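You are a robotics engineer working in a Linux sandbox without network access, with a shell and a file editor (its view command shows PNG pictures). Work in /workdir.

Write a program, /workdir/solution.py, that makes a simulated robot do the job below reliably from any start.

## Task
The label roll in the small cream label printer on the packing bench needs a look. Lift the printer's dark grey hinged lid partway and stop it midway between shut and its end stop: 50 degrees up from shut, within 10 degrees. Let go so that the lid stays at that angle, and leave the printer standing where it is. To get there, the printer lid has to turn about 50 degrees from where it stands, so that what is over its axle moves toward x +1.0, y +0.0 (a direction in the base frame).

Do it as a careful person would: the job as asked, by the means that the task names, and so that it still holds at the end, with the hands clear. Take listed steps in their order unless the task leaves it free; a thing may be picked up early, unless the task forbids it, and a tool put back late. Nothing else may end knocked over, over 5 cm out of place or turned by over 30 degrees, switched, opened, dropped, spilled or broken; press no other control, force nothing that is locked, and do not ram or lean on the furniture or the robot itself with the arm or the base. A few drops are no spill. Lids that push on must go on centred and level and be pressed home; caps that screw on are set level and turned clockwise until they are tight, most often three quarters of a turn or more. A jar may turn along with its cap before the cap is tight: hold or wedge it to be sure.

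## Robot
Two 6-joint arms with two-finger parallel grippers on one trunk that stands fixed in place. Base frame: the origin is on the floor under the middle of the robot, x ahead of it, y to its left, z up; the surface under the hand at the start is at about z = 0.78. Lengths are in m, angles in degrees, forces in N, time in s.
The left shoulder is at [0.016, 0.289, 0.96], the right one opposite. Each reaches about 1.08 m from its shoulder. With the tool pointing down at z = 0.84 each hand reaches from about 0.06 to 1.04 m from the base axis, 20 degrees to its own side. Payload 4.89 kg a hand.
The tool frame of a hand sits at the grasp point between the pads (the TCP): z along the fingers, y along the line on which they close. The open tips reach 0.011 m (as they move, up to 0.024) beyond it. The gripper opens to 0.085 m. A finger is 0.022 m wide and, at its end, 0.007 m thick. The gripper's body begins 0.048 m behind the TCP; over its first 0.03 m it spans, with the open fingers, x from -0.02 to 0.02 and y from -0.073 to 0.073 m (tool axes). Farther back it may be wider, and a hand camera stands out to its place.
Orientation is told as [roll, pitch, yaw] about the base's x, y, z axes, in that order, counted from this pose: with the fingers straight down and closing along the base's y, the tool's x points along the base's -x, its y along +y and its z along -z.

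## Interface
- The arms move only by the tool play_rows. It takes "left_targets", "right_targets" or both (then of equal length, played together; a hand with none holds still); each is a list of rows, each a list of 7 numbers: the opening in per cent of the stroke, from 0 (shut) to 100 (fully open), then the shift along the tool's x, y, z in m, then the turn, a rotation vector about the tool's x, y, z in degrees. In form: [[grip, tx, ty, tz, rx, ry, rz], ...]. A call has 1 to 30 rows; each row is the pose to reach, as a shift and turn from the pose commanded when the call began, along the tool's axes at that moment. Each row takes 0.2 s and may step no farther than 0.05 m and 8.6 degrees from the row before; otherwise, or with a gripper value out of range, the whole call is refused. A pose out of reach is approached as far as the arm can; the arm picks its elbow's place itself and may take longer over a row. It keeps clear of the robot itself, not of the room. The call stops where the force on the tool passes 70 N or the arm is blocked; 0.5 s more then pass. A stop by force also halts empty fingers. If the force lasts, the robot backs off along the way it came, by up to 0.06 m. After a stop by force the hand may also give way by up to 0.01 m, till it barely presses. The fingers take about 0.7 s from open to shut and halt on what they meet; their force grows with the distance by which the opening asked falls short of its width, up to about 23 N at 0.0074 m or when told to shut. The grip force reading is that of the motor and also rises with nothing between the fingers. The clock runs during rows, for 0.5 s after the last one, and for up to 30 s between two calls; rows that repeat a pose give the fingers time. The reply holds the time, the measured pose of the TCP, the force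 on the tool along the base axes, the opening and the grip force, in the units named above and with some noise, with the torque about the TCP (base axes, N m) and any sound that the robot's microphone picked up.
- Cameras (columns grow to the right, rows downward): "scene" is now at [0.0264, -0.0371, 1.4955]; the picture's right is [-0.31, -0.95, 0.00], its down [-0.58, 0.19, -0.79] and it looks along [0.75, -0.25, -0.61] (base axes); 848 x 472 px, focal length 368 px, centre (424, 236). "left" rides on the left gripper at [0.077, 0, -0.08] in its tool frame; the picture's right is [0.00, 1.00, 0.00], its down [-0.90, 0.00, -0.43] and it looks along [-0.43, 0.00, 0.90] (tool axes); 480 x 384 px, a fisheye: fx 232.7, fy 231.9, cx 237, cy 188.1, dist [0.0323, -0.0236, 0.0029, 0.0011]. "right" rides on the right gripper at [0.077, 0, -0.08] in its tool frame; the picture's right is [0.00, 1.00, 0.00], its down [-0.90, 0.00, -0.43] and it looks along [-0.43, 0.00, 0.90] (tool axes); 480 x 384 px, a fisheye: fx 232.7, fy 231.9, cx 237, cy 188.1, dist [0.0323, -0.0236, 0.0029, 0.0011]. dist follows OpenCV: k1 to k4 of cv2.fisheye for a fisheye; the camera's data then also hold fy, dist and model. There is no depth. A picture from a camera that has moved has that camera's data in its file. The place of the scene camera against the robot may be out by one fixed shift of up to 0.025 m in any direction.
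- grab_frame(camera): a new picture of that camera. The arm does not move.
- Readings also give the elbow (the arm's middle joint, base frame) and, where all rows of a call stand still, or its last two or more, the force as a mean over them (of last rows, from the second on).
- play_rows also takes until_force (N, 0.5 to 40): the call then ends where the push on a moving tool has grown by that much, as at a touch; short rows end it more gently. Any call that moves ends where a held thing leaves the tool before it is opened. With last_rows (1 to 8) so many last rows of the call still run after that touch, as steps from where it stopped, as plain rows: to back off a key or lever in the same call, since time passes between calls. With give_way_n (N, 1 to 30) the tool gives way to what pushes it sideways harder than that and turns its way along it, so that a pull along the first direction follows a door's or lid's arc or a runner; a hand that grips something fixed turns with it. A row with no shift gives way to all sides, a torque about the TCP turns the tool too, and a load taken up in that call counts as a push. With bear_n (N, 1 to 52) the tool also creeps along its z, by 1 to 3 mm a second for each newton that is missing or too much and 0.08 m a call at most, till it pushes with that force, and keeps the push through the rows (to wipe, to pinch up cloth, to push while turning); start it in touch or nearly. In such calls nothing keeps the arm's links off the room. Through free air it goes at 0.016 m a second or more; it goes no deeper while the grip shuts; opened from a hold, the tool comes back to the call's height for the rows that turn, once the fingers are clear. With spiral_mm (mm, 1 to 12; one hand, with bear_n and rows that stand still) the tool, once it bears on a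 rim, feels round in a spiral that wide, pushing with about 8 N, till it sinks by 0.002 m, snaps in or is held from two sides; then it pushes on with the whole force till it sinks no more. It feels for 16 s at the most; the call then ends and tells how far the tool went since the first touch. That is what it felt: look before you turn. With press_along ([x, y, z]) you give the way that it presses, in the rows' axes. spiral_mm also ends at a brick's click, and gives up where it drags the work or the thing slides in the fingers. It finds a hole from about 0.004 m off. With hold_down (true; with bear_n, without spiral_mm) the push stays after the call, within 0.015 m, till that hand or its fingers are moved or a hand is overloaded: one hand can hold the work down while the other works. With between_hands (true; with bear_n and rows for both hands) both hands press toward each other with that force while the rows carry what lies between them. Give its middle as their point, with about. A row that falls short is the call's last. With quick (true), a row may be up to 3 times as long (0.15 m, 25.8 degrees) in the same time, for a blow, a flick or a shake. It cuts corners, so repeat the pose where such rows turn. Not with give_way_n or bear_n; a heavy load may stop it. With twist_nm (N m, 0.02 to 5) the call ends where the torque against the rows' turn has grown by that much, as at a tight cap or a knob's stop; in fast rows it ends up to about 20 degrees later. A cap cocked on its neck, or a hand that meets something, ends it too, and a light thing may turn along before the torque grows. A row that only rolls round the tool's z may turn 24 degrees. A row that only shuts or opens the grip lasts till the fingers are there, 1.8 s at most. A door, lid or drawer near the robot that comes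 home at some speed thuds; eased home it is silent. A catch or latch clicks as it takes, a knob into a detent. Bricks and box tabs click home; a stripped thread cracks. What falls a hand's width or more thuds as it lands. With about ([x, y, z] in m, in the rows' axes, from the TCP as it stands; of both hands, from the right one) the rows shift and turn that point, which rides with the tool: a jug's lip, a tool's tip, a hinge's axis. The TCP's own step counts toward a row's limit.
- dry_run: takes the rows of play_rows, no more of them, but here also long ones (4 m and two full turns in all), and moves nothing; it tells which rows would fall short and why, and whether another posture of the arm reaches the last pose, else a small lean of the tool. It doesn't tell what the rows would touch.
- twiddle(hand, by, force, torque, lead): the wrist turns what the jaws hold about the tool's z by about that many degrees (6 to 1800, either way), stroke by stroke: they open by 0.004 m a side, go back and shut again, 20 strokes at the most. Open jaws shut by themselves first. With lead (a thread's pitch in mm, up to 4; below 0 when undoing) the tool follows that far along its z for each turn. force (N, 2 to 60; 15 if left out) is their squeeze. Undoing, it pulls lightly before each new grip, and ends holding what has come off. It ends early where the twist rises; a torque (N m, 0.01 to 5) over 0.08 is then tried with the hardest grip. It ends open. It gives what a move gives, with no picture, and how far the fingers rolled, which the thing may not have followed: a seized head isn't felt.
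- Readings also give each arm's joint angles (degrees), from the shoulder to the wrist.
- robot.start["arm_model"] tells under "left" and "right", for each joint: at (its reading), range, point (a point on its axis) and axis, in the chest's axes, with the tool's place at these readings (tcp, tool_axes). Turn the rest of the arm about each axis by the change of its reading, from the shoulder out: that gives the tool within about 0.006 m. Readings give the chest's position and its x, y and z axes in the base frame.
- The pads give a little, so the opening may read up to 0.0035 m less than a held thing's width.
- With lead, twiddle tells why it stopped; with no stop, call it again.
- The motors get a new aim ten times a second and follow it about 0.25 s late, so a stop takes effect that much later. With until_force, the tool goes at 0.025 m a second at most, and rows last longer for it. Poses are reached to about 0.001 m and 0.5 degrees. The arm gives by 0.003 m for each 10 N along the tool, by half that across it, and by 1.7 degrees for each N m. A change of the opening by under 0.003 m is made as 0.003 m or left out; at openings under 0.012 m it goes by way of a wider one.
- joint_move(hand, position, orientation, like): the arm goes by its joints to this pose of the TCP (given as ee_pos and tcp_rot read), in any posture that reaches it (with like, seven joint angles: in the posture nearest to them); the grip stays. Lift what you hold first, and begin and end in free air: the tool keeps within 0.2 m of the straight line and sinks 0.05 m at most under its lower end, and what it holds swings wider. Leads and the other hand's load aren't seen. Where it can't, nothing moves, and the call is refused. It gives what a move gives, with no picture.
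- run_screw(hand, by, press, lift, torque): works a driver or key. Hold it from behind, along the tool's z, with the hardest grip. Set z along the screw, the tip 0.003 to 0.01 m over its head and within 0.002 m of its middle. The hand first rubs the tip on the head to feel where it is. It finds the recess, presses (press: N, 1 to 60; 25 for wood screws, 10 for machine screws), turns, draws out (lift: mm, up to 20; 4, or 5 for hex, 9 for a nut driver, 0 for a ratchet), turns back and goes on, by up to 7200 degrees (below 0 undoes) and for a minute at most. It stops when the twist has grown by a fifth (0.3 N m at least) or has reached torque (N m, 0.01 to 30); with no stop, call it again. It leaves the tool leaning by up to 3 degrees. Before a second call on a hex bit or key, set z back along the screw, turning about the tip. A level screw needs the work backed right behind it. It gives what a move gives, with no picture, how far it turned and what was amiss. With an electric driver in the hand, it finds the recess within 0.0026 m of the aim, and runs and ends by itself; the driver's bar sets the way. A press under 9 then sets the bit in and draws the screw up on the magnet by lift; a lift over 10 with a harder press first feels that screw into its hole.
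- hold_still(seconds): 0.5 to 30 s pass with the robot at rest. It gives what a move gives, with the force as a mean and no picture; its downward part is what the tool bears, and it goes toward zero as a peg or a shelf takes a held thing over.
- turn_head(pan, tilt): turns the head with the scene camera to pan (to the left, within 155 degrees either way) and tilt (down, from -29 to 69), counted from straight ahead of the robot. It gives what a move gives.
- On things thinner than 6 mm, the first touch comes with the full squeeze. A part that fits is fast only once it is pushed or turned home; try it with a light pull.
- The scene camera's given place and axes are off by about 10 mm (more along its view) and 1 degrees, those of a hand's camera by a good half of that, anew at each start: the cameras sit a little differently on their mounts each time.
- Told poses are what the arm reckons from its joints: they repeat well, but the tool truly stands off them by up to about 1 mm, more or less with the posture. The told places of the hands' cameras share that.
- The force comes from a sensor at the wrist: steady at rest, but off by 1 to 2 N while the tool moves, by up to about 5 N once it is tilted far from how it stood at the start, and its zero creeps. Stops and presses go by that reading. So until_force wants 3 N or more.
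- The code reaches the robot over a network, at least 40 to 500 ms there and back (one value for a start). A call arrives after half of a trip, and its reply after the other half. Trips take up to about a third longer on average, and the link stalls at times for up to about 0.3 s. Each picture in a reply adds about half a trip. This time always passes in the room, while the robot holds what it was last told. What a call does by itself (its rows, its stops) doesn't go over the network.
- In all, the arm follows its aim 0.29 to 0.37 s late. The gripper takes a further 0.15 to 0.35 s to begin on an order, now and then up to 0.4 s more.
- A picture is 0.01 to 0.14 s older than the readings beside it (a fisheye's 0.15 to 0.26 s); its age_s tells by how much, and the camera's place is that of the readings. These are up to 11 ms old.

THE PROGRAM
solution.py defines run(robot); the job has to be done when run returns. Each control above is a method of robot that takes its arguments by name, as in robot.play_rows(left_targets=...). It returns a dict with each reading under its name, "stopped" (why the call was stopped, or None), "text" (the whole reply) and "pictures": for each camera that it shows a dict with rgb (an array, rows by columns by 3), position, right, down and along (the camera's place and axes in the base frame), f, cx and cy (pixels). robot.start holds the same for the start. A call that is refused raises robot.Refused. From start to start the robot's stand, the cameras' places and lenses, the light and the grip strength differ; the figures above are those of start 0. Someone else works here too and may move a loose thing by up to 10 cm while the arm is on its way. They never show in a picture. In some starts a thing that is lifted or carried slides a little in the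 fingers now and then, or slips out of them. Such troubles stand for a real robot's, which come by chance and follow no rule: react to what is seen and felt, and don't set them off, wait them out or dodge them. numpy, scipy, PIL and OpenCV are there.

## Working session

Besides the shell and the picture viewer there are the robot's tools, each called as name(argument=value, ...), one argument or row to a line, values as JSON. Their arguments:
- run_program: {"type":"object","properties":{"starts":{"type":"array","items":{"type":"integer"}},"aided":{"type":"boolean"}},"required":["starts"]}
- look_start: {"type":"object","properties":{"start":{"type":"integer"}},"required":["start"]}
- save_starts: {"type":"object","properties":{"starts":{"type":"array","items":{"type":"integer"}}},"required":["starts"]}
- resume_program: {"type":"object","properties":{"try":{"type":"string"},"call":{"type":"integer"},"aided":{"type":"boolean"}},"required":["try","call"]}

Start 0 reads:
clock: 0.0
left_ee_pos: [0.4509, 0.1474, 1.2427]
left_tcp_rot: [0.0, 0.0, 0.0]
left_wrist_force: [0.0, 0.0, 0.0]
left_torque: [0.0, 0.0, 0.0]
left_gripper_width: 0.0853
left_gripper_force: 0.0
left_joint angles: [18.5, -2.9, 0.0, 78.2, 75.2, 90.0, 18.6]
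left_elbow: [0.0369, 0.42, 1.384]
right_ee_pos: [0.4337, -0.1907, 1.2629]
right_tcp_rot: [0.0, 0.0, 0.0]
right_wrist_force: [0.0, 0.0, 0.0]
right_torque: [0.0, 0.0, 0.0]
right_gripper_width: 0.0853
right_gripper_force: 0.1
right_joint angles: [13.7, -7.4, 0.0, 79.0, 71.7, 90.0, 13.7]
right_elbow: [0.0049, -0.4259, 1.381]
chest position: [-0.0, 0.0, 0.96]
chest axes: [[1.0, -0.0002, 0.0], [0.0002, 1.0, 0.0], [0.0, 0.0, 1.0]]
head pan, tilt: [-18.3, 37.5]
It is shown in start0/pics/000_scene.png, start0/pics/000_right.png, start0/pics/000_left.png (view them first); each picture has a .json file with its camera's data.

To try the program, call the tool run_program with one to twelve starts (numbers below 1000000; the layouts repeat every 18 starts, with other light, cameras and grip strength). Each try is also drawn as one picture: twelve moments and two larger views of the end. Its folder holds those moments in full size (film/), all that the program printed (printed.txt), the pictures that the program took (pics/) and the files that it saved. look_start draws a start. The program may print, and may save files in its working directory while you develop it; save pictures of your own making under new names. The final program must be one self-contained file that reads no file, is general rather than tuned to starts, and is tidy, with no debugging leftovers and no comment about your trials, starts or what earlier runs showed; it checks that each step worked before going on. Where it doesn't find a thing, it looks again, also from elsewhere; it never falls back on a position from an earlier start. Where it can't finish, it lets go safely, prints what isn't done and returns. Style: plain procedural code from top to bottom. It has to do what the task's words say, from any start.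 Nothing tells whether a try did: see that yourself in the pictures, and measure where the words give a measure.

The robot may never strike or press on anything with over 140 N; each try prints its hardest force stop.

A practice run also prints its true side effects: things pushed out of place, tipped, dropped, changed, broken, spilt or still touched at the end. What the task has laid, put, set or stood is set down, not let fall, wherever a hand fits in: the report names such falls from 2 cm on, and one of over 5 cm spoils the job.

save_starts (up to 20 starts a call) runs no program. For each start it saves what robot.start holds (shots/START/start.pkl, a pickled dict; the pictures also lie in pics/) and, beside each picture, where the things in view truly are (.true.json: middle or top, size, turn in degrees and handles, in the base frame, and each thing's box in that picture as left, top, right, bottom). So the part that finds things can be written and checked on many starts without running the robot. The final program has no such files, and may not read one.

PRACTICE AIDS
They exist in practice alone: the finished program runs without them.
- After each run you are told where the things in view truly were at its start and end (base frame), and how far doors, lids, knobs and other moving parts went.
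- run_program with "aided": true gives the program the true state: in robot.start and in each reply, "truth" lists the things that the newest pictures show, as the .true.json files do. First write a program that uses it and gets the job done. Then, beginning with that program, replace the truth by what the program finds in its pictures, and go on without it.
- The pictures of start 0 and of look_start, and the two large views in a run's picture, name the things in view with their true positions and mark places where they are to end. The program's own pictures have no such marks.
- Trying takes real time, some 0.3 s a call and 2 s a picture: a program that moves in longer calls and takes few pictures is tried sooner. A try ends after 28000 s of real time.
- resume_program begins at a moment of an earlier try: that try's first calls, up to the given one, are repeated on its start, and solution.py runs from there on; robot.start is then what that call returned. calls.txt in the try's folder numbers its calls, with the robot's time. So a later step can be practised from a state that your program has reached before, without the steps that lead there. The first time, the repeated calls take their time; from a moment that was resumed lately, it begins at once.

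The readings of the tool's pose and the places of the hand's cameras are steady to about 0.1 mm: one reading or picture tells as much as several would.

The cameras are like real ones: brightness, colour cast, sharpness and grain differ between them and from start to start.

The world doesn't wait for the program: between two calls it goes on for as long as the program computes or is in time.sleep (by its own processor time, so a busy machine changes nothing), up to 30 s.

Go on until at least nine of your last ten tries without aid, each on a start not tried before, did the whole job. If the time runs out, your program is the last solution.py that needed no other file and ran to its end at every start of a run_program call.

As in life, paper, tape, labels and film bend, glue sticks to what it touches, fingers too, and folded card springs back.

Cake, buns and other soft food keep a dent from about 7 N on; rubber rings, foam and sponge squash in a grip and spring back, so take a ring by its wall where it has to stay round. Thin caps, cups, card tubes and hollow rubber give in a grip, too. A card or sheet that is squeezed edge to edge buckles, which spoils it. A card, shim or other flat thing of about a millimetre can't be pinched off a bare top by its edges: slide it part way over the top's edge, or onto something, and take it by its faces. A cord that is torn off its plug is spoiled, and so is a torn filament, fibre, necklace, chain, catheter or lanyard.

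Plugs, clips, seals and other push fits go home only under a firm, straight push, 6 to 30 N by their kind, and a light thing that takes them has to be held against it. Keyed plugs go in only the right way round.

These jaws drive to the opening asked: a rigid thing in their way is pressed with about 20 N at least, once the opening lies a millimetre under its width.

```bash
cd /workdir; ls -laR . | head -50; cat start0/pics/*.json
```

```text
.:
total 16
drwxr-xr-x  4 agent agent 4096 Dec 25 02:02 .
drwxr-xr-x 22 root  root  4096 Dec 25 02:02 ..
drwxr-xr-x  2 agent agent 4096 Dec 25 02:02 pics
drwxr-xr-x  3 agent agent 4096 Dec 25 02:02 start0

./pics:
total 8
drwxr-xr-x 2 agent agent 4096 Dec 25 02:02 .
drwxr-xr-x 4 agent agent 4096 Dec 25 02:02 ..

./start0:
total 12
drwxr-xr-x 3 agent agent 4096 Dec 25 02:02 .
drwxr-xr-x 4 agent agent 4096 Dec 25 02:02 ..
drwxr-xr-x 2 agent agent 4096 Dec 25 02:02 pics

./start0/pics:
total 952
drwxr-xr-x 2 agent agent   4096 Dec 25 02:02 .
drwxr-xr-x 3 agent agent   4096 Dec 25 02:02 ..
-rw-r--r-- 1 agent agent    269 Jan  1  1970 000_left.json
-rw-r--r-- 1 agent agent 246724 Jan  1  1970 000_left.png
-rw-r--r-- 1 agent agent    272 Jan  1  1970 000_right.json
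-rw-r--r-- 1 agent agent 193139 Jan  1  1970 000_right.png
-rw-r--r-- 1 agent agent    199 Jan  1  1970 000_scene.json
-rw-r--r-- 1 agent agent 506015 Jan  1  1970 000_scene.png
{"position": [0.3731, 0.1467, 1.3226], "right": [-0.0007, 1.0, -0.0007], "down": [0.9029, 0.0008, 0.43], "along": [0.43, -0.0003, -0.9029], "f": 232.7, "cx": 237.0, "cy": 188.1, "fy": 231.9, "dist": [0.0323, -0.0236, 0.0029, 0.0011], "model": "fisheye", "age_s": 0.223}{"position": [0.3572, -0.1907, 1.3428], "right": [-0.0004, 1.0, 0.0001], "down": [0.9029, 0.0003, 0.4297], "along": [0.4297, 0.0002, -0.9029], "f": 232.7, "cx": 237.0, "cy": 188.1, "fy": 231.9, "dist": [0.0323, -0.0236, 0.0029, 0.0011], "model": "fisheye", "age_s": 0.185}{"position": [0.0264, -0.0371, 1.4955], "right": [-0.3134, -0.9496, 0.0], "down": [-0.5787, 0.191, -0.7929], "along": [0.7529, -0.2485, -0.6094], "f": 367.5, "cx": 424.0, "cy": 236.0, "age_s": 0.039}
```

View /workdir/start0/pics/000_scene.png

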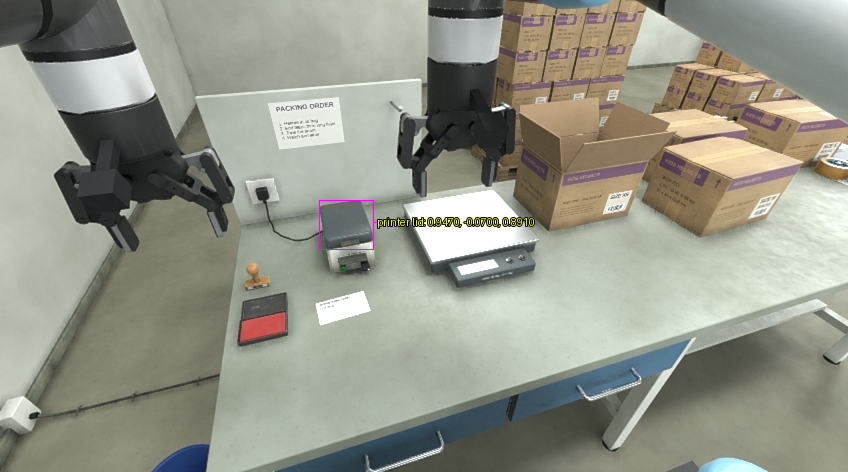

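View /workdir/start0/pics/000_right.png

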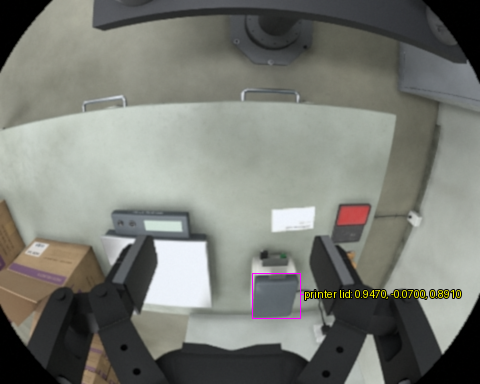

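View /workdir/start0/pics/000_left.png

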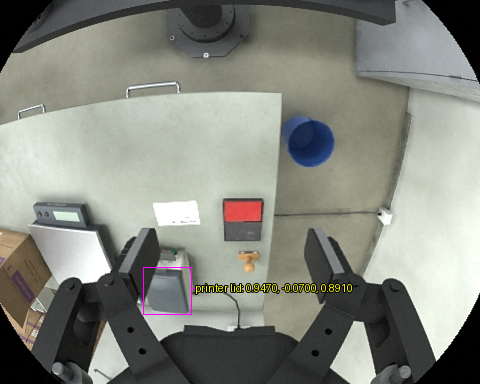

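save_starts(
  starts=[0,1,2,3,4,5,6,7,8,9,10,11,12,13,14,15,16,17],
)

```text
shots/0: start.pkl, pics/000_scene.true.json, pics/000_right.true.json, pics/000_left.true.json
shots/1: start.pkl, pics/000_scene.true.json, pics/000_right.true.json, pics/000_left.true.json
shots/2: start.pkl, pics/000_scene.true.json, pics/000_right.true.json, pics/000_left.true.json
shots/3: start.pkl, pics/000_scene.true.json, pics/000_right.true.json, pics/000_left.true.json
shots/4: start.pkl, pics/000_scene.true.json, pics/000_right.true.json, pics/000_left.true.json
shots/5: start.pkl, pics/000_scene.true.json, pics/000_right.true.json, pics/000_left.true.json
shots/6: start.pkl, pics/000_scene.true.json, pics/000_right.true.json, pics/000_left.true.json
shots/7: start.pkl, pics/000_scene.true.json, pics/000_right.true.json, pics/000_left.true.json
shots/8: start.pkl, pics/000_scene.true.json, pics/000_right.true.json, pics/000_left.true.json
shots/9: start.pkl, pics/000_scene.true.json, pics/000_right.true.json, pics/000_left.true.json
shots/10: start.pkl, pics/000_scene.true.json, pics/000_right.true.json, pics/000_left.true.json
shots/11: start.pkl, pics/000_scene.true.json, pics/000_right.true.json, pics/000_left.true.json
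shots/12: start.pkl, pics/000_scene.true.json, pics/000_right.true.json, pics/000_left.true.json
shots/13: start.pkl, pics/000_scene.true.json, pics/000_right.true.json, pics/000_left.true.json
shots/14: start.pkl, pics/000_scene.true.json, pics/000_right.true.json, pics/000_left.true.json
shots/15: start.pkl, pics/000_scene.true.json, pics/000_right.true.json, pics/000_left.true.json
shots/16: start.pkl, pics/000_scene.true.json, pics/000_right.true.json, pics/000_left.true.json
shots/17: start.pkl, pics/000_scene.true.json, pics/000_right.true.json, pics/000_left.true.json
```

```bash
cd /workdir; ls -R shots | head -40; cat shots/0/pics/*.true.json; python3 -c "import cv2,scipy,numpy,sys;print(cv2.__version__,scipy.__version__,numpy.__version__,sys.version)"; nproc; pip list 2>/dev/null
```

```text
shots:
0
1
10
11
12
13
14
15
16
17
2
3
4
5
6
7
8
9

shots/0:
pics
start.pkl

shots/0/pics:
000_left.json
000_left.png
000_left.true.json
000_right.json
000_right.png
000_right.true.json
000_scene.json
000_scene.png
000_scene.true.json

shots/1:
pics
start.pkl

shots/1/pics:
{"time_s": 0.0, "things": [{"name": "printer lid", "centre": [0.947, -0.07, 0.891], "handles": [[0.846, -0.07, 0.883]], "moves": "turns", "axis": [0.0, 1.0, 0.0], "pivot": [1.043, -0.07, 0.867], "now": -0.0, "shut_open": [0.0, 100.0], "box": [143, 267, 191, 314]}]}{"time_s": 0.0, "things": [{"name": "printer lid", "centre": [0.947, -0.07, 0.891], "handles": [[0.846, -0.07, 0.883]], "moves": "turns", "axis": [0.0, 1.0, 0.0], "pivot": [1.043, -0.07, 0.867], "now": -0.0, "shut_open": [0.0, 100.0], "box": [252, 273, 300, 318]}]}{"time_s": 0.0, "things": [{"name": "printer lid", "centre": [0.947, -0.07, 0.891], "handles": [[0.846, -0.07, 0.883]], "moves": "turns", "axis": [0.0, 1.0, 0.0], "pivot": [1.043, -0.07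, 0.867], "now": -0.0, "shut_open": [0.0, 100.0], "box": [319, 200, 373, 249]}]}4.12.0 1.16.1 2.3.5 3.13.15 (main, Aug  5 2026, 12:25:43) [GCC 15.3.0]
2
```

```bash
cd /workdir; for i in $(seq 0 17); do echo -n "$i "; cat shots/$i/pics/000_scene.true.json; echo; done; python3 -c "
import pickle
d=pickle.load(open('shots/0/start.pkl','rb'))
for k,v in d.items():
    if k!='pictures': print(k,':',v)
print({k:{a:(b.shape if hasattr(b,'shape') else b) for a,b in v.items()} for k,v in d['pictures'].items()})
for i in range(18):
    d=pickle.load(open(f'shots/{i}/start.pkl','rb'))
    print(i,d['left_ee_pos'],d['left_tcp_rot'],d['right_ee_pos'],d['right_tcp_rot'],d.get('head pan, tilt'),d['chest position'] if 'chest position' in d else None)
"
python3 -c "
from PIL import Image
for k in range(3):
    im=Image.new('RGB',(848*2,472*3))
    for j in range(6):
        im.paste(Image.open(f'shots/{k*6+j}/pics/000_scene.png'),((j%2)*848,(j//2)*472))
    im.save(f'm{k}.png')
"
```

```text
0 {"time_s": 0.0, "things": [{"name": "printer lid", "centre": [0.947, -0.07, 0.891], "handles": [[0.846, -0.07, 0.883]], "moves": "turns", "axis": [0.0, 1.0, 0.0], "pivot": [1.043, -0.07, 0.867], "now": -0.0, "shut_open": [0.0, 100.0], "box": [319, 200, 373, 249]}]}
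1 {"time_s": 0.0, "things": [{"name": "printer lid", "centre": [0.947, -0.02, 0.891], "handles": [[0.846, -0.02, 0.883]], "moves": "turns", "axis": [0.0, 1.0, 0.0], "pivot": [1.043, -0.02, 0.867], "now": -0.0, "shut_open": [0.0, 100.0], "box": [421, 228, 460, 265]}]}
2 {"time_s": 0.0, "things": [{"name": "printer lid", "centre": [0.897, -0.02, 0.891], "handles": [[0.796, -0.02, 0.883]], "moves": "turns", "axis": [0.0, 1.0, 0.0], "pivot": [0.993, -0.02, 0.867], "now": -0.0, "shut_open": [0.0, 100.0], "box": [439, 281, 482, 326]}, {"name": "ink pad", "centre": [0.69, 0.22, 0.788], "size": [0.11, 0.144, 0.016], "yaw": -90.0, "tilt": 0, "foot_top_z": [0.78, 0.796], "box": [348, 345, 398, 390]}]}
3 {"time_s": 0.0, "things": [{"name": "printer lid", "centre": [0.947, -0.07, 0.891], "handles": [[0.846, -0.07, 0.883]], "moves": "turns", "axis": [0.0, 1.0, 0.0], "pivot": [1.043, -0.07, 0.867], "now": -0.0, "shut_open": [0.0, 100.0], "box": [435, 232, 472, 268]}]}
4 {"time_s": 0.0, "things": [{"name": "printer lid", "centre": [0.947, -0.02, 0.891], "handles": [[0.846, -0.02, 0.883]], "moves": "turns", "axis": [0.0, 1.0, 0.0], "pivot": [1.043, -0.02, 0.867], "now": -0.0, "shut_open": [0.0, 100.0], "box": [451, 295, 492, 337]}]}
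5 {"time_s": 0.0, "things": [{"name": "printer lid", "centre": [0.897, -0.02, 0.891], "handles": [[0.796, -0.02, 0.883]], "moves": "turns", "axis": [0.0, 1.0, 0.0], "pivot": [0.993, -0.02, 0.867], "now": -0.0, "shut_open": [0.0, 100.0], "box": [484, 287, 532, 338]}]}
6 {"time_s": 0.0, "things": [{"name": "printer lid", "centre": [0.947, -0.07, 0.891], "handles": [[0.846, -0.07, 0.883]], "moves": "turns", "axis": [0.0, 1.0, 0.0], "pivot": [1.043, -0.07, 0.867], "now": -0.0, "shut_open": [0.0, 100.0], "box": [322, 280, 366, 324]}, {"name": "ink pad", "centre": [0.74, 0.17, 0.788], "size": [0.11, 0.144, 0.016], "yaw": -90.0, "tilt": 0, "foot_top_z": [0.78, 0.796], "box": [240, 364, 290, 420]}]}
7 {"time_s": 0.0, "things": [{"name": "printer lid", "centre": [0.947, -0.02, 0.891], "handles": [[0.846, -0.02, 0.883]], "moves": "turns", "axis": [0.0, 1.0, 0.0], "pivot": [1.043, -0.02, 0.867], "now": -0.0, "shut_open": [0.0, 100.0], "box": [495, 246, 538, 290]}]}
8 {"time_s": 0.0, "things": [{"name": "printer lid", "centre": [0.897, -0.02, 0.891], "handles": [[0.796, -0.02, 0.883]], "moves": "turns", "axis": [0.0, 1.0, 0.0], "pivot": [0.993, -0.02, 0.867], "now": -0.0, "shut_open": [0.0, 100.0], "box": [526, 185, 582, 240]}, {"name": "ink pad", "centre": [0.69, 0.22, 0.788], "size": [0.11, 0.144, 0.016], "yaw": -90.0, "tilt": 0, "foot_top_z": [0.78, 0.796], "box": [421, 242, 475, 289]}]}
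9 {"time_s": 0.0, "things": [{"name": "printer lid", "centre": [0.947, -0.07, 0.891], "handles": [[0.846, -0.07, 0.883]], "moves": "turns", "axis": [0.0, 1.0, 0.0], "pivot": [1.043, -0.07, 0.867], "now": -0.0, "shut_open": [0.0, 100.0], "box": [472, 173, 515, 214]}]}
10 {"time_s": 0.0, "things": [{"name": "printer lid", "centre": [0.947, -0.02, 0.891], "handles": [[0.846, -0.02, 0.883]], "moves": "turns", "axis": [0.0, 1.0, 0.0], "pivot": [1.043, -0.02, 0.867], "now": -0.0, "shut_open": [0.0, 100.0], "box": [509, 251, 562, 305]}]}
11 {"time_s": 0.0, "things": [{"name": "printer lid", "centre": [0.897, -0.02, 0.891], "handles": [[0.796, -0.02, 0.883]], "moves": "turns", "axis": [0.0, 1.0, 0.0], "pivot": [0.993, -0.02, 0.867], "now": -0.0, "shut_open": [0.0, 100.0], "box": [311, 166, 361, 215]}]}
12 {"time_s": 0.0, "things": [{"name": "printer lid", "centre": [0.947, -0.07, 0.891], "handles": [[0.846, -0.07, 0.883]], "moves": "turns", "axis": [0.0, 1.0, 0.0], "pivot": [1.043, -0.07, 0.867], "now": -0.0, "shut_open": [0.0, 100.0], "box": [311, 285, 363, 338]}, {"name": "ink pad", "centre": [0.74, 0.17, 0.788], "size": [0.11, 0.144, 0.016], "yaw": -90.0, "tilt": 0, "foot_top_z": [0.78, 0.796], "box": [213, 385, 272, 450]}]}
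13 {"time_s": 0.0, "things": [{"name": "printer lid", "centre": [0.947, -0.02, 0.891], "handles": [[0.846, -0.02, 0.883]], "moves": "turns", "axis": [0.0, 1.0, 0.0], "pivot": [1.043, -0.02, 0.867], "now": -0.0, "shut_open": [0.0, 100.0], "box": [515, 143, 571, 198]}]}
14 {"time_s": 0.0, "things": [{"name": "printer lid", "centre": [0.897, -0.02, 0.891], "handles": [[0.796, -0.02, 0.883]], "moves": "turns", "axis": [0.0, 1.0, 0.0], "pivot": [0.993, -0.02, 0.867], "now": -0.0, "shut_open": [0.0, 100.0], "box": [517, 144, 571, 197]}]}
15 {"time_s": 0.0, "things": [{"name": "printer lid", "centre": [0.947, -0.02, 0.891], "handles": [[0.846, -0.02, 0.883]], "moves": "turns", "axis": [0.0, 1.0, 0.0], "pivot": [1.043, -0.02, 0.867], "now": -0.0, "shut_open": [0.0, 100.0], "box": [396, 242, 439, 282]}, {"name": "ink pad", "centre": [0.74, 0.22, 0.788], "size": [0.11, 0.144, 0.016], "yaw": -90.0, "tilt": 0, "foot_top_z": [0.78, 0.796], "box": [308, 312, 357, 351]}, {"name": "inspection card", "centre": [0.72, 0.03, 0.78], "size": [0.127, 0.076, 0.0], "yaw": -86.0, "tilt": 0, "foot_top_z": [0.78, 0.78], "box": [377, 325, 423, 348]}]}
16 {"time_s": 0.0, "things": [{"name": "printer lid", "centre": [0.897, -0.02, 0.891], "handles": [[0.796, -0.02, 0.883]], "moves": "turns", "axis": [0.0, 1.0, 0.0], "pivot": [0.993, -0.02, 0.867], "now": -0.0, "shut_open": [0.0, 100.0], "box": [322, 260, 376, 315]}]}
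17 {"time_s": 0.0, "things": [{"name": "printer lid", "centre": [0.897, -0.02, 0.891], "handles": [[0.796, -0.02, 0.883]], "moves": "turns", "axis": [0.0, 1.0, 0.0], "pivot": [0.993, -0.02, 0.867], "now": -0.0, "shut_open": [0.0, 100.0], "box": [378, 244, 419, 285]}, {"name": "ink pad", "centre": [0.69, 0.22, 0.788], "size": [0.11, 0.144, 0.016], "yaw": -90.0, "tilt": 0, "foot_top_z": [0.78, 0.796], "box": [294, 316, 342, 359]}, {"name": "scale power key", "centre": [0.665, -0.44, 0.822], "handles": [[0.665, -0.44, 0.823]], "moves": "slides", "axis": [0.0, 0.0, -1.0], "now": -0.0, "shut_open": [0.0, 0.002], "box": [538, 314, 545, 320]}, {"name": "inspection card", "centre": [0.67, 0.03, 0.78], "size": [0.127, 0.076, 0.0], "yaw": -86.0, "tilt": 0, "foot_top_z": [0.78, 0.78], "box": [363, 325, 408, 351]}]}
stopped : None
text : clock: 0.0
left_ee_pos: [0.4509, 0.1474, 1.2427]
left_tcp_rot: [0.0, 0.0, 0.0]
left_wrist_force: [0.0, 0.0, 0.0]
left_torque: [0.0, 0.0, 0.0]
left_gripper_width: 0.0853
left_gripper_force: 0.0
left_joint angles: [18.5, -2.9, 0.0, 78.2, 75.2, 90.0, 18.6]
left_elbow: [0.0369, 0.42, 1.384]
right_ee_pos: [0.4337, -0.1907, 1.2629]
right_tcp_rot: [0.0, 0.0, 0.0]
right_wrist_force: [0.0, 0.0, 0.0]
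right_torque: [0.0, 0.0, 0.0]
right_gripper_width: 0.0853
right_gripper_force: 0.1
right_joint angles: [13.7, -7.4, 0.0, 79.0, 71.7, 90.0, 13.7]
right_elbow: [0.0049, -0.4259, 1.381]
chest position: [-0.0, 0.0, 0.96]
chest axes: [[1.0, -0.0002, 0.0], [0.0002, 1.0, 0.0], [0.0, 0.0, 1.0]]
head pan, tilt: [-18.3, 37.5]
clock : 0.0
left_ee_pos : [0.4509, 0.1474, 1.2427]
left_tcp_rot : [0.0, 0.0, 0.0]
left_wrist_force : [0.0, 0.0, 0.0]
left_torque : [0.0, 0.0, 0.0]
left_gripper_width : 0.0853
left_gripper_force : 0.0
left_joint angles : [18.5, -2.9, 0.0, 78.2, 75.2, 90.0, 18.6]
left_elbow : [0.0369, 0.42, 1.384]
right_ee_pos : [0.4337, -0.1907, 1.2629]
right_tcp_rot : [0.0, 0.0, 0.0]
right_wrist_force : [0.0, 0.0, 0.0]
right_torque : [0.0, 0.0, 0.0]
right_gripper_width : 0.0853
right_gripper_force : 0.1
right_joint angles : [13.7, -7.4, 0.0, 79.0, 71.7, 90.0, 13.7]
right_elbow : [0.0049, -0.4259, 1.381]
chest position : [-0.0, 0.0, 0.96]
chest axes : [[1.0, -0.0002, 0.0], [0.0002, 1.0, 0.0], [0.0, 0.0, 1.0]]
head pan, tilt : [-18.3, 37.5]
arm_model : {'left': {'at': [18.55, -2.94, 0.0, 78.16, 75.24, 89.99, 18.55], 'range': [[-170.0, 170.0], [-95.0, 112.0], [0.0, 0.0], [2.0, 164.0], [-66.0, 273.0], [-170.0, 170.0], [-175.0, 175.0]], 'point': [[0.06, 0.42, 0.0], [0.0161, 0.2892, 0.0], [0.0161, 0.2892, 0.0], [0.0371, 0.4203, 0.4244], [0.3964, 0.2997, 0.5245], [0.356, 0.1793, 0.5245], [0.4509, 0.1475, 0.4245]], 'axis': [[0.0, 0.0, -1.0], [0.3181, 0.9481, 0.0], [0.0, 0.0, 0.0], [0.3181, 0.9481, 0.0], [-0.3181, -0.9481, 0.0], [0.9481, -0.3181, 0.0004], [-0.0003, 0.0003, 1.0]], 'slides': [False, False, False, False, False, False, False], 'tcp': [0.4509, 0.1475, 0.2825], 'tool_axes': [[-1.0, -0.0001, -0.0003], [-0.0001, 1.0, -0.0003], [0.0003, -0.0003, -1.0]]}, 'right': {'at': [13.71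, -7.36, 0.0, 79.02, 71.66, 89.99, 13.72], 'range': [[-170.0, 170.0], [-95.0, 112.0], [0.0, 0.0], [2.0, 164.0], [-66.0, 273.0], [-170.0, 170.0], [-175.0, 175.0]], 'point': [[0.06, -0.42, 0.0], [0.0273, -0.2859, 0.0], [0.0273, -0.2859, 0.0], [0.0054, -0.4261, 0.4215], [0.3669, -0.3379, 0.5449], [0.3368, -0.2145, 0.5449], [0.4339, -0.1908, 0.4449]], 'axis': [[0.0, 0.0, 1.0], [-0.237, 0.9715, 0.0], [0.0, 0.0, 0.0], [-0.237, 0.9715, 0.0], [0.237, -0.9715, 0.0], [-0.9715, -0.237, -0.0001], [0.0001, 0.0002, -1.0]], 'slides': [False, False, False, False, False, False, False], 'tcp': [0.434, -0.1908, 0.3029], 'tool_axes': [[-1.0, 0.0001, -0.0001], [0.0001, 1.0, 0.0002], [0.0001, 0.0002, -1.0]]}}
{'scene': {'position': (3,), 'right': (3,), 'down': (3,), 'along': (3,), 'f': 367.5, 'cx': 424.0, 'cy': 236.0, 'age_s': 0.039, 'rgb': (472, 848, 3)}, 'right': {'position': (3,), 'right': (3,), 'down': (3,), 'along': (3,), 'f': 232.7, 'cx': 237.0, 'cy': 188.1, 'fy': 231.9, 'dist': (4,), 'model': 'fisheye', 'age_s': 0.185, 'rgb': (384, 480, 3)}, 'left': {'position': (3,), 'right': (3,), 'down': (3,), 'along': (3,), 'f': 232.7, 'cx': 237.0, 'cy': 188.1, 'fy': 231.9, 'dist': (4,), 'model': 'fisheye', 'age_s': 0.223, 'rgb': (384, 480, 3)}}
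0 [0.4509, 0.1474, 1.2427] [0.0, 0.0, 0.0] [0.4337, -0.1907, 1.2629] [0.0, 0.0, 0.0] [-18.3, 37.5] [-0.0, 0.0, 0.96]
1 [0.4531, 0.1405, 1.1923] [0.0, 0.0, 0.0] [0.4209, -0.2184, 1.2518] [0.0, 0.0, 0.0] [1.1, 32.4] [0.0, 0.0001, 0.9602]
2 [0.5115, 0.2298, 1.1663] [0.0, 0.0, 0.0] [0.5276, -0.1896, 1.177] [0.0, 0.0, 0.0] [7.0, 24.9] [-0.0001, 0.0, 0.9602]
3 [0.458, 0.1238, 1.1857] [0.0, 0.0, 0.0] [0.5094, -0.2339, 1.1999] [0.0, 0.0, 0.0] [2.0, 31.2] [0.0001, -0.0001, 0.9599]
4 [0.5031, 0.2472, 1.2272] [0.0, -0.1, 0.0] [0.4993, -0.2558, 1.1939] [0.1, 0.1, -0.3] [7.3, 21.5] [-0.0001, 0.0001, 0.9601]
5 [0.3648, 0.1321, 1.2558] [0.0, 0.1, -0.1] [0.5141, -0.2233, 1.2113] [0.0, 0.0, 0.0] [13.7, 25.2] [-0.0, -0.0002, 0.9599]
6 [0.5341, 0.1702, 1.1844] [-0.1, 0.0, 0.1] [0.4325, -0.1953, 1.2608] [0.0, 0.0, -0.1] [-19.8, 25.2] [-0.0002, 0.0, 0.9599]
7 [0.4429, 0.1686, 1.2331] [0.0, -0.1, -0.2] [0.5099, -0.2331, 1.1939] [0.0, 0.0, 0.0] [18.5, 32.3] [-0.0, -0.0001, 0.9598]
8 [0.5057, 0.2419, 1.161] [0.0, 0.1, 0.0] [0.4895, -0.2731, 1.2031] [-0.1, -0.1, 0.0] [20.8, 40.9] [-0.0001, 0.0, 0.96]
9 [0.4605, 0.1128, 1.172] [0.0, 0.0, -0.1] [0.4781, -0.2935, 1.2627] [-0.3, 0.1, -0.1] [7.2, 40.7] [0.0, 0.0001, 0.9599]
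10 [0.5039, 0.2463, 1.2282] [0.0, 0.0, 0.0] [0.518, -0.2154, 1.1889] [0.0, 0.0, 0.0] [16.4, 31.4] [0.0, 0.0001, 0.96]
11 [0.4422, 0.1721, 1.2379] [-0.1, 0.1, 0.1] [0.4291, -0.2026, 1.2662] [0.0, -0.1, -0.2] [-17.0, 44.9] [-0.0001, -0.0001, 0.9601]
12 [0.5459, 0.2372, 1.1588] [0.0, 0.0, 0.0] [0.4771, -0.2938, 1.2072] [-0.1, -0.2, 0.2] [-18.6, 24.8] [-0.0, -0.0001, 0.96]
13 [0.4986, 0.2557, 1.1829] [0.0, 0.1, 0.0] [0.5099, -0.2331, 1.1656] [0.0, 0.0, 0.0] [17.3, 44.6] [-0.0, 0.0, 0.9598]
14 [0.371, 0.1144, 1.2606] [0.0, 0.0, 0.0] [0.4231, -0.2125, 1.2534] [0.0, 0.0, 0.1] [16.9, 45.6] [0.0002, -0.0, 0.9599]
15 [0.5375, 0.1595, 1.1679] [0.0, 0.0, 0.0] [0.446, -0.1608, 1.2171] [0.0, -0.1, 0.0] [-1.3, 30.4] [0.0001, 0.0001, 0.9599]
16 [0.4482, 0.1559, 1.2179] [0.0, 0.0, 0.0] [0.5128, -0.2262, 1.1948] [0.0, 0.0, 0.0] [-13.4, 29.0] [0.0001, -0.0001, 0.96]
17 [0.5304, 0.1813, 1.179] [0.0, 0.0, 0.0] [0.5276, -0.1878, 1.1607] [0.0, -0.1, 0.1] [-5.2, 30.7] [-0.0001, -0.0002, 0.96]
```

View /workdir/m0.png

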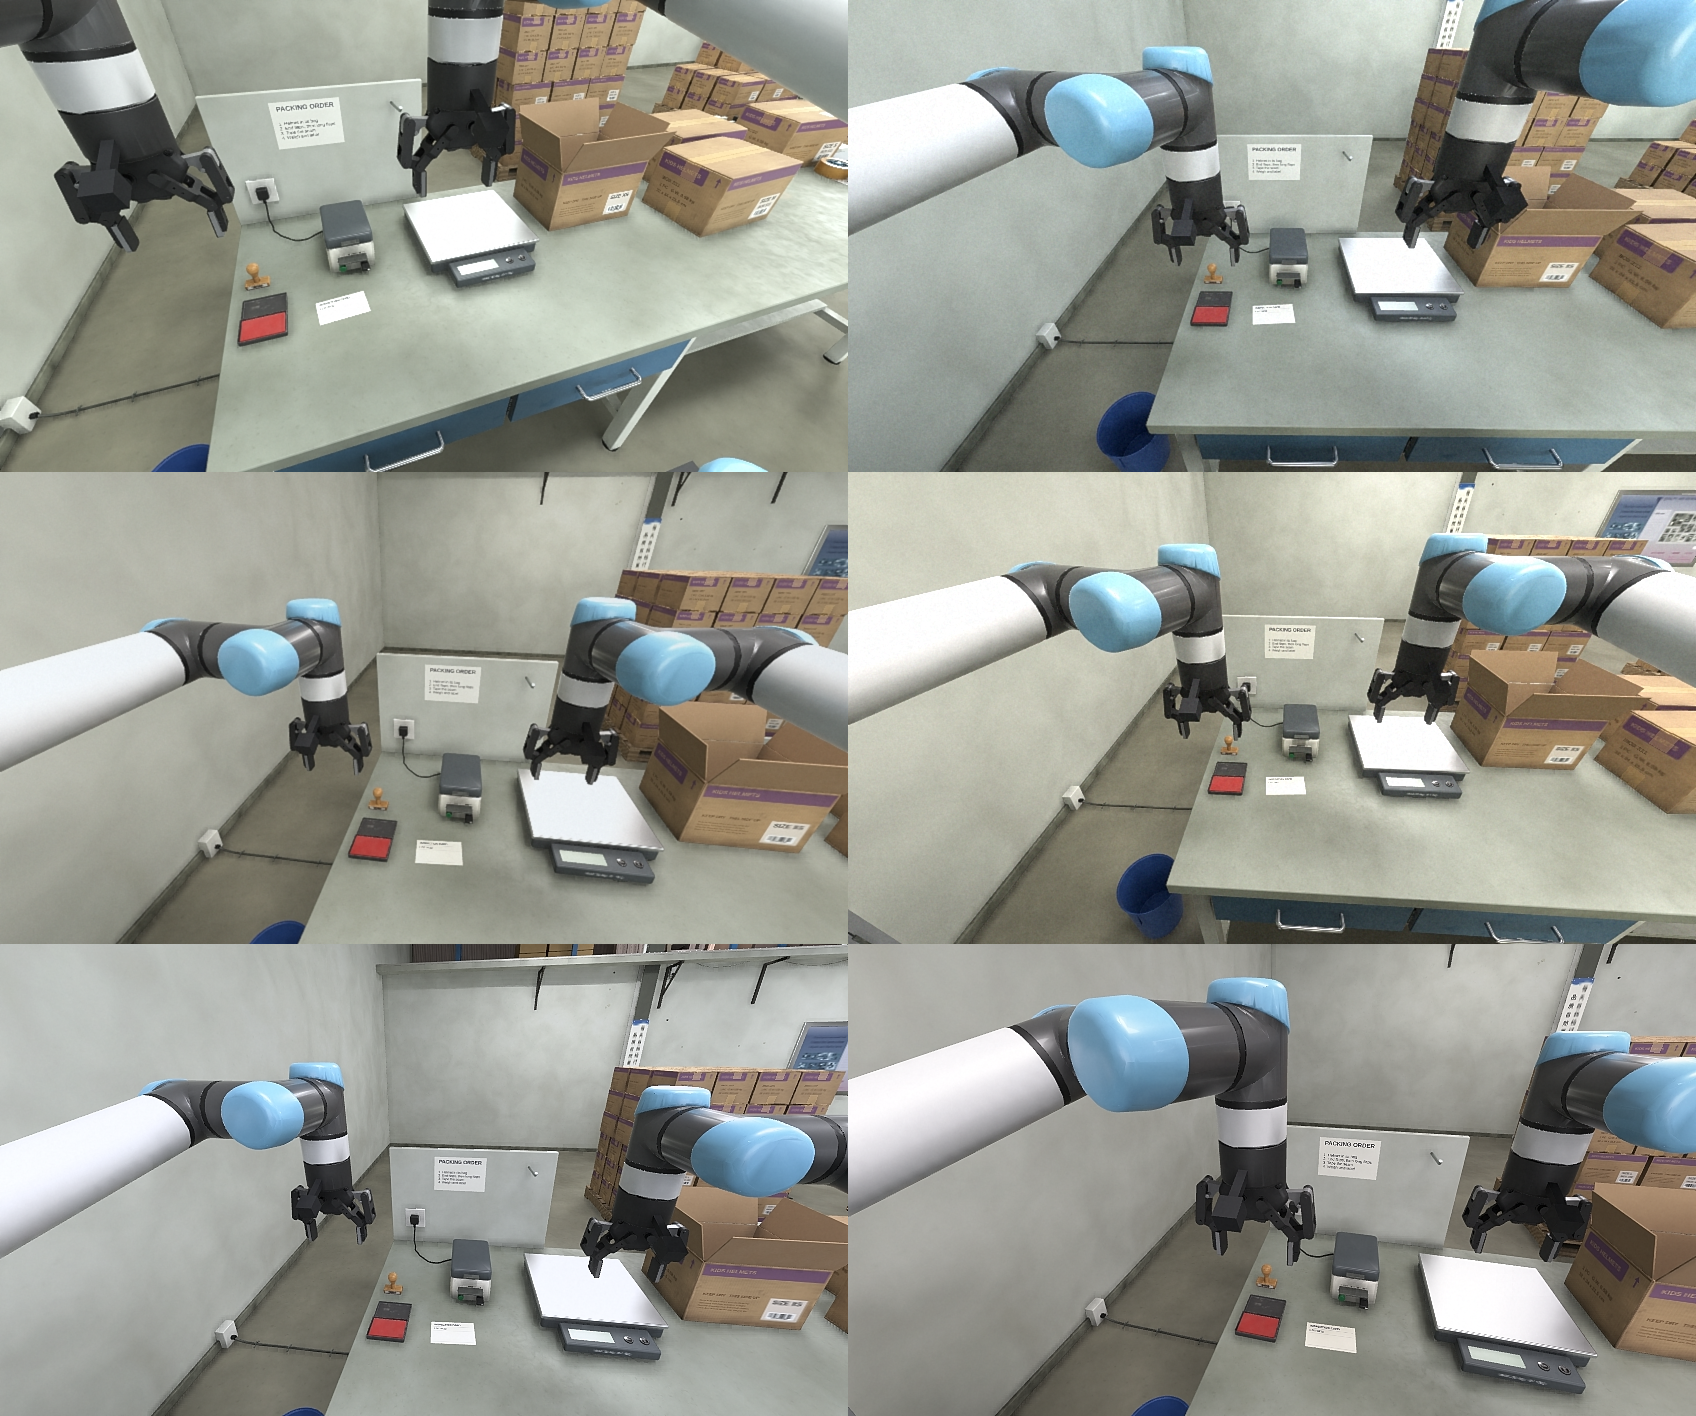

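```bash
cd /workdir; cat > lib.py <<'EOF'
import numpy as np, cv2
from scipy.spatial.transform import Rotation as Rot
R0 = np.diag([-1.0, 1.0, -1.0])
def rmat(rpy): return Rot.from_euler('xyz', rpy, degrees=True).as_matrix() @ R0
def rpy_of(R): return Rot.from_matrix(R @ R0.T).as_euler('xyz', degrees=True)
def pose(r, hand): return np.array(r[hand+'_ee_pos'], float), rmat(r[hand+'_tcp_rot'])
def rows_to(p0, R0_, p1, R1, grip, step=0.04, turn=7.5):
    d = R0_.T @ (np.array(p1) - p0); w = Rot.from_matrix(R0_.T @ R1).as_rotvec(degrees=True)
    n = max(1, int(np.ceil(max(np.linalg.norm(d)/step, np.linalg.norm(w)/turn))))
    return [[grip, *(d*k/n), *(w*k/n)] for k in range(1, n+1)]
def goto(robot, r, hand, p, R, grip, **kw):
    p0, Ra = pose(r, hand)
    rows = rows_to(p0, Ra, p, R, grip, kw.pop('step',0.04))
    rows = [[float(v) for v in x] for x in rows]
    r = robot.play_rows(**{hand+'_targets': rows[:30]}, **kw)
    if len(rows) > 30 and not r['stopped']: return goto(robot, r, hand, p, R, grip, **kw)
    return r
EOF
cat lib.py > solution.py; cat >> solution.py <<'EOF'
def run(robot):
    r = robot.start
    print(r.get('truth'))
    h = np.array([0.846,-0.07,0.883])
    hand='right'
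    for p, rpy in [(h+[0,0,0.2],[0,0,0]), (h+[-0.02,0,0.08],[0,0,0]), (h+[-0.08,0,0.04],[0,-20,0]),(h+[-0.05,0,0.03],[0,-40,0]),(h+[-0.05,0,0.1],[0,-40,0]), (h+[0.05,0,0.15],[0,0,0]),(h+[0.05,-0.1,0.12],[0,0,90]),(h+[0.05,-0.1,0.08],[0,-30,90])]:
        r = goto(robot, r, hand, p, rmat(rpy), 100)
        print(r['text']); print(list(r['pictures']))
        g = robot.grab_frame(camera=hand)
        print(g['text'])
EOF
```

```text
(no output)
```

run_program(
  starts=[0],
  aided=true,
)

```text
start 0: the program ran to its end; ended at 21 s after 16 calls; force stops 0; side effects: none; picture: runs/002_start0/film.png
truly, at the start (base frame, m): printer lid middle [0.947, -0.07, 0.891], turned to -0.0 degrees (shut 0.0, open 100.0)
truly, at the end (base frame, m): printer lid middle [0.947, -0.07, 0.891], turned to -0.0 degrees (shut 0.0, open 100.0); printer power switch middle [0.84, -0.102, 0.799], turned to 90.0 degrees (shut 0.0, open 90.0); label printer middle [0.935, -0.07, 0.822], turned -90.0 degrees; print button middle [0.847, -0.04, 0.801], slid to -0.0 (shut 0.0, open 0.004); inspection card middle [0.72, -0.02, 0.78], turned -86.0 degrees; parcel scale middle [0.875, -0.44, 0.811], turned -90.0 degrees; label printer cord middle [1.097, 0.091, 0.796]; scale power key middle [0.715, -0.49, 0.822], slid to -0.0 (shut 0.0, open 0.002); rubber stamp middle [0.87, 0.19, 0.819], turned -90.0 degrees; ink pad middle [0.74, 0.17, 0.788], turned -90.0 degrees; tare key middle [0.715, -0.53, 0.822], slid to -0.0 (shut 0.0, open 0.002); label printer plug middle [1.177, 0.16, 0.9], turned -90.0 degrees
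truly, parts that move: printer lid turns from 0 (shut) to 100 (open) degrees: -0 at the start, -0 to -0 on the way, -0 at the end; print button slides from 0 (shut) to 4 (open) mm: -0 at the start, -0 to -0 on the way, -0 at the end; printer power switch turns from 0 (shut) to 90 (open) degrees: 90 at the start, 90 to 90 on the way, 90 at the end; left bench drawer slides from 0 (shut) to 380 (open) mm: 0 at the start, 0 to 0 on the way, 0 at the end; scale power key slides from 0 (shut) to 2 (open) mm: -0 at the start, -0 to -0 on the way, -0 at the end; tare key slides from 0 (shut) to 2 (open) mm: -0 at the start, -0 to -0 on the way, -0 at the end
 [0.0, 0.0, 0.0]
left_wrist_force: [-0.2, 0.2, 0.5]
left_torque: [-0.02, -0.03, -0.01]
left_gripper_width: 0.0853
left_gripper_force: 0.2
left_joint angles: [18.5, -2.9, 0.0, 78.1, 75.2, 90.0, 18.5]
left_elbow: [0.0369, 0.42, 1.384]
right_ee_pos: [0.8807, -0.0707, 1.0261]
right_tcp_rot: [0.0, -5.9, -0.1]
right_wrist_force: [-0.3, -0.1, 0.1]
right_torque: [0.01, -0.04, 0.0]
right_gripper_width: 0.0853
right_gripper_force: 0.1
right_joint angles: [14.8, 65.2, 0.0, 7.2, 78.1, 91.5, 14.8]
right_elbow: [0.431, -0.3151, 1.138]
right hand out of reach, approached as far as the arm can: row 6 (row 6: joint 3 at its end (1 is at the shoulder); short by 0.016 m and 6.0 degrees)
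right joints allow a turn about the tool's z of: [160.0, -190.0]
chest position: [-0.0001, 0.0, 0.96]
chest axes: [[1.0, 0.0, 0.0002], [0.0, 1.0, 0.0], [-0.0002, 0.0, 1.0]]
head pan, tilt: [-18.3, 37.5]
[]
taken
clock: 17.9
left_ee_pos: [0.4508, 0.1474, 1.2428]
left_tcp_rot: [0.0, 0.0, 0.0]
left_wrist_force: [0.3, -0.3, 0.9]
left_torque: [0.04, 0.05, -0.01]
left_gripper_width: 0.0853
left_gripper_force: 0.0
left_joint angles: [18.6, -2.9, 0.0, 78.1, 75.2, 90.0, 18.6]
left_elbow: [0.0369, 0.42, 1.384]
right_ee_pos: [0.8963, -0.1695, 1.0027]
right_tcp_rot: [0.3, 0.0, 90.2]
right_wrist_force: [-0.2, 0.5, -0.3]
right_torque: [-0.08, -0.02, 0.01]
right_gripper_width: 0.0853
right_gripper_force: 0.1
right_joint angles: [7.8, 66.4, 0.0, 6.5, 72.6, 90.0, -82.3]
right_elbow: [0.445, -0.36, 1.13]
right joints allow a turn about the tool's z of: [250.0, -90.0]
chest position: [-0.0001, 0.0, 0.96]
chest axes: [[1.0, 0.0, 0.0001], [0.0, 1.0, 0.0], [-0.0001, 0.0, 1.0]]
head pan, tilt: [-18.3, 37.5]
[]
taken
clock: 20.2
left_ee_pos: [0.4508, 0.1473, 1.2428]
left_tcp_rot: [0.0, 0.0, 0.0]
left_wrist_force: [0.1, 0.5, 0.2]
left_torque: [-0.06, 0.0, 0.0]
left_gripper_width: 0.0853
left_gripper_force: 0.0
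left_joint angles: [18.6, -2.9, 0.0, 78.1, 75.2, 90.0, 18.5]
left_elbow: [0.0369, 0.42, 1.384]
right_ee_pos: [0.896, -0.1704, 0.9637]
right_tcp_rot: [-0.1, -29.8, 90.0]
right_wrist_force: [0.1, -0.2, 0.5]
right_torque: [-0.01, -0.02, 0.01]
right_gripper_width: 0.0853
right_gripper_force: 0.0
right_joint angles: [-0.3, 54.2, 0.0, 40.9, 95.0, 60.2, -90.3]
right_elbow: [0.4049, -0.415, 1.209]
right joints allow a turn about the tool's z of: [260.0, -80.0]
chest position: [-0.0001, 0.0, 0.96]
chest axes: [[1.0, -0.0001, 0.0001], [0.0001, 1.0, -0.0001], [-0.0001, 0.0001, 1.0]]
head pan, tilt: [-18.3, 37.5]
[]
taken
```

```bash
cd /workdir; ls runs/002_start0 runs/002_start0/*/; head -60 runs/002_start0/printed.txt; cat runs/002_start0/calls.txt; cat > mont.py <<'EOF'
import sys,glob
from PIL import Image
out=sys.argv[1]; n=int(sys.argv[2]); s=float(sys.argv[3]); fs=sys.argv[4:]
ims=[Image.open(f) for f in fs]
w=int(max(i.width for i in ims)*s);h=int(max(i.height for i in ims)*s)
m=Image.new('RGB',(w*n,h*((len(ims)+n-1)//n)))
for j,i in enumerate(ims): m.paste(i.resize((int(i.width*s),int(i.height*s)),Image.LANCZOS),((j%n)*w,(j//n)*h))
m.save(out)
EOF
python3 mont.py m.png 3 1.3 runs/002_start0/pics/*right.png
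```

```text
runs/002_start0:
calls.txt
film
film.png
pics
printed.txt
solution.py

runs/002_start0/film/:
00_0s.png
01_0s.png
02_5s.png
03_5s.png
04_5s.png
05_11s.png
06_11s.png
07_18s.png
08_18s.png
09_18s.png
10_21s.png
11_21s.png

runs/002_start0/pics/:
000_left.json
000_left.png
000_right.json
000_right.png
000_scene.json
000_scene.png
002_right.json
002_right.png
005_right.json
005_right.png
007_right.json
007_right.png
009_right.json
009_right.png
012_right.json
012_right.png
014_right.json
014_right.png
017_right.json
017_right.png
019_right.json
019_right.png
[{'name': 'printer lid', 'centre': [0.947, -0.07, 0.891], 'handles': [[0.846, -0.07, 0.883]], 'moves': 'turns', 'axis': [0.0, 1.0, 0.0], 'pivot': [1.043, -0.07, 0.867], 'now': -0.0, 'shut_open': [0.0, 100.0]}]
clock: 3.4
left_ee_pos: [0.4509, 0.1476, 1.2427]
left_tcp_rot: [0.0, 0.0, 0.0]
left_wrist_force: [-0.1, 0.7, 0.5]
left_torque: [-0.1, -0.02, 0.0]
left_gripper_width: 0.0853
left_gripper_force: 0.2
left_joint angles: [18.5, -2.9, 0.0, 78.2, 75.2, 90.0, 18.5]
left_elbow: [0.0369, 0.42, 1.384]
right_ee_pos: [0.8246, -0.0762, 1.0913]
right_tcp_rot: [0.1, -0.2, 0.0]
right_wrist_force: [0.1, -0.1, 0.3]
right_torque: [0.0, 0.02, 0.02]
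right_gripper_width: 0.0853
right_gripper_force: 0.1
right_joint angles: [15.0, 61.8, 0.0, 2.2, 64.2, 90.0, 15.0]
right_elbow: [0.4202, -0.3159, 1.161]
right hand out of reach, approached as far as the arm can: row 12 (row 12: joint 3 at its end (1 is at the shoulder); short by 0.024 m and 0.0 degrees)
right joints allow a turn about the tool's z of: [160.0, -190.0]
chest position: [-0.0001, 0.0, 0.96]
chest axes: [[1.0, 0.0001, 0.0001], [-0.0001, 1.0, 0.0], [-0.0001, 0.0, 1.0]]
head pan, tilt: [-18.3, 37.5]
[]
taken
clock: 5.5
left_ee_pos: [0.4508, 0.1474, 1.2427]
left_tcp_rot: [0.0, 0.0, 0.0]
left_wrist_force: [0.3, 0.7, 0.2]
left_torque: [-0.09, 0.04, 0.01]
left_gripper_width: 0.0853
left_gripper_force: 0.1
left_joint angles: [18.5, -2.9, 0.0, 78.1, 75.2, 90.0, 18.5]
left_elbow: [0.0369, 0.42, 1.384]
right_ee_pos: [0.826, -0.0701, 0.9634]
right_tcp_rot: [0.0, 0.1, -0.1]
right_wrist_force: [0.0, 0.6, 0.1]
right_torque: [-0.09, 0.01, 0.01]
right_gripper_width: 0.0853
right_gripper_force: 0.0
right_joint angles: [15.4, 53.1, 0.0, 38.2, 91.2, 90.0, 15.4]
right_elbow: [0.3862, -0.323, 1.215]
right joints allow a turn about the tool's z of: [160.0, -190.0]
chest position: [-0.0001, 0.0, 0.96]
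chest axes: [[1.0, 0.0, 0.0001], [0.0, 1.0, 0.0], [-0.0001, 0.0, 1.0]]
head pan, tilt: [-18.3, 37.5]
[]
taken
clock: 7.4
left_ee_pos: [0.4509, 0.1472, 1.2426]
left_tcp_rot: [0.0, 0.0, 0.0]
left_wrist_force: [-0.5, 0.4, 0.5]
left_torque: [-0.04, -0.09, 0.0]
left_gripper_width: 0.0853
left_gripper_force: 0.1
left_joint angles: [18.6, -2.9, 0.0, 78.1, 75.2, 90.0, 18.5]
left_elbow: [0.0369, 0.42, 1.384]
right_ee_pos: [0.7662, -0.0703, 0.9223]
right_tcp_rot: [-0.1, -20.1, 0.0]
right_wrist_force: [-0.4, -0.3, 0.2]
1 3.4 s play_rows
2 3.6 s grab_frame
3 5.5 s play_rows
4 5.8 s grab_frame
5 7.4 s play_rows
6 7.6 s grab_frame
7 9.3 s play_rows
8 9.5 s grab_frame
9 11.0 s play_rows
10 11.2 s grab_frame
11 13.6 s play_rows
12 13.9 s grab_frame
13 17.9 s play_rows
14 18.2 s grab_frame
15 20.2 s play_rows
16 20.5 s grab_frame
```

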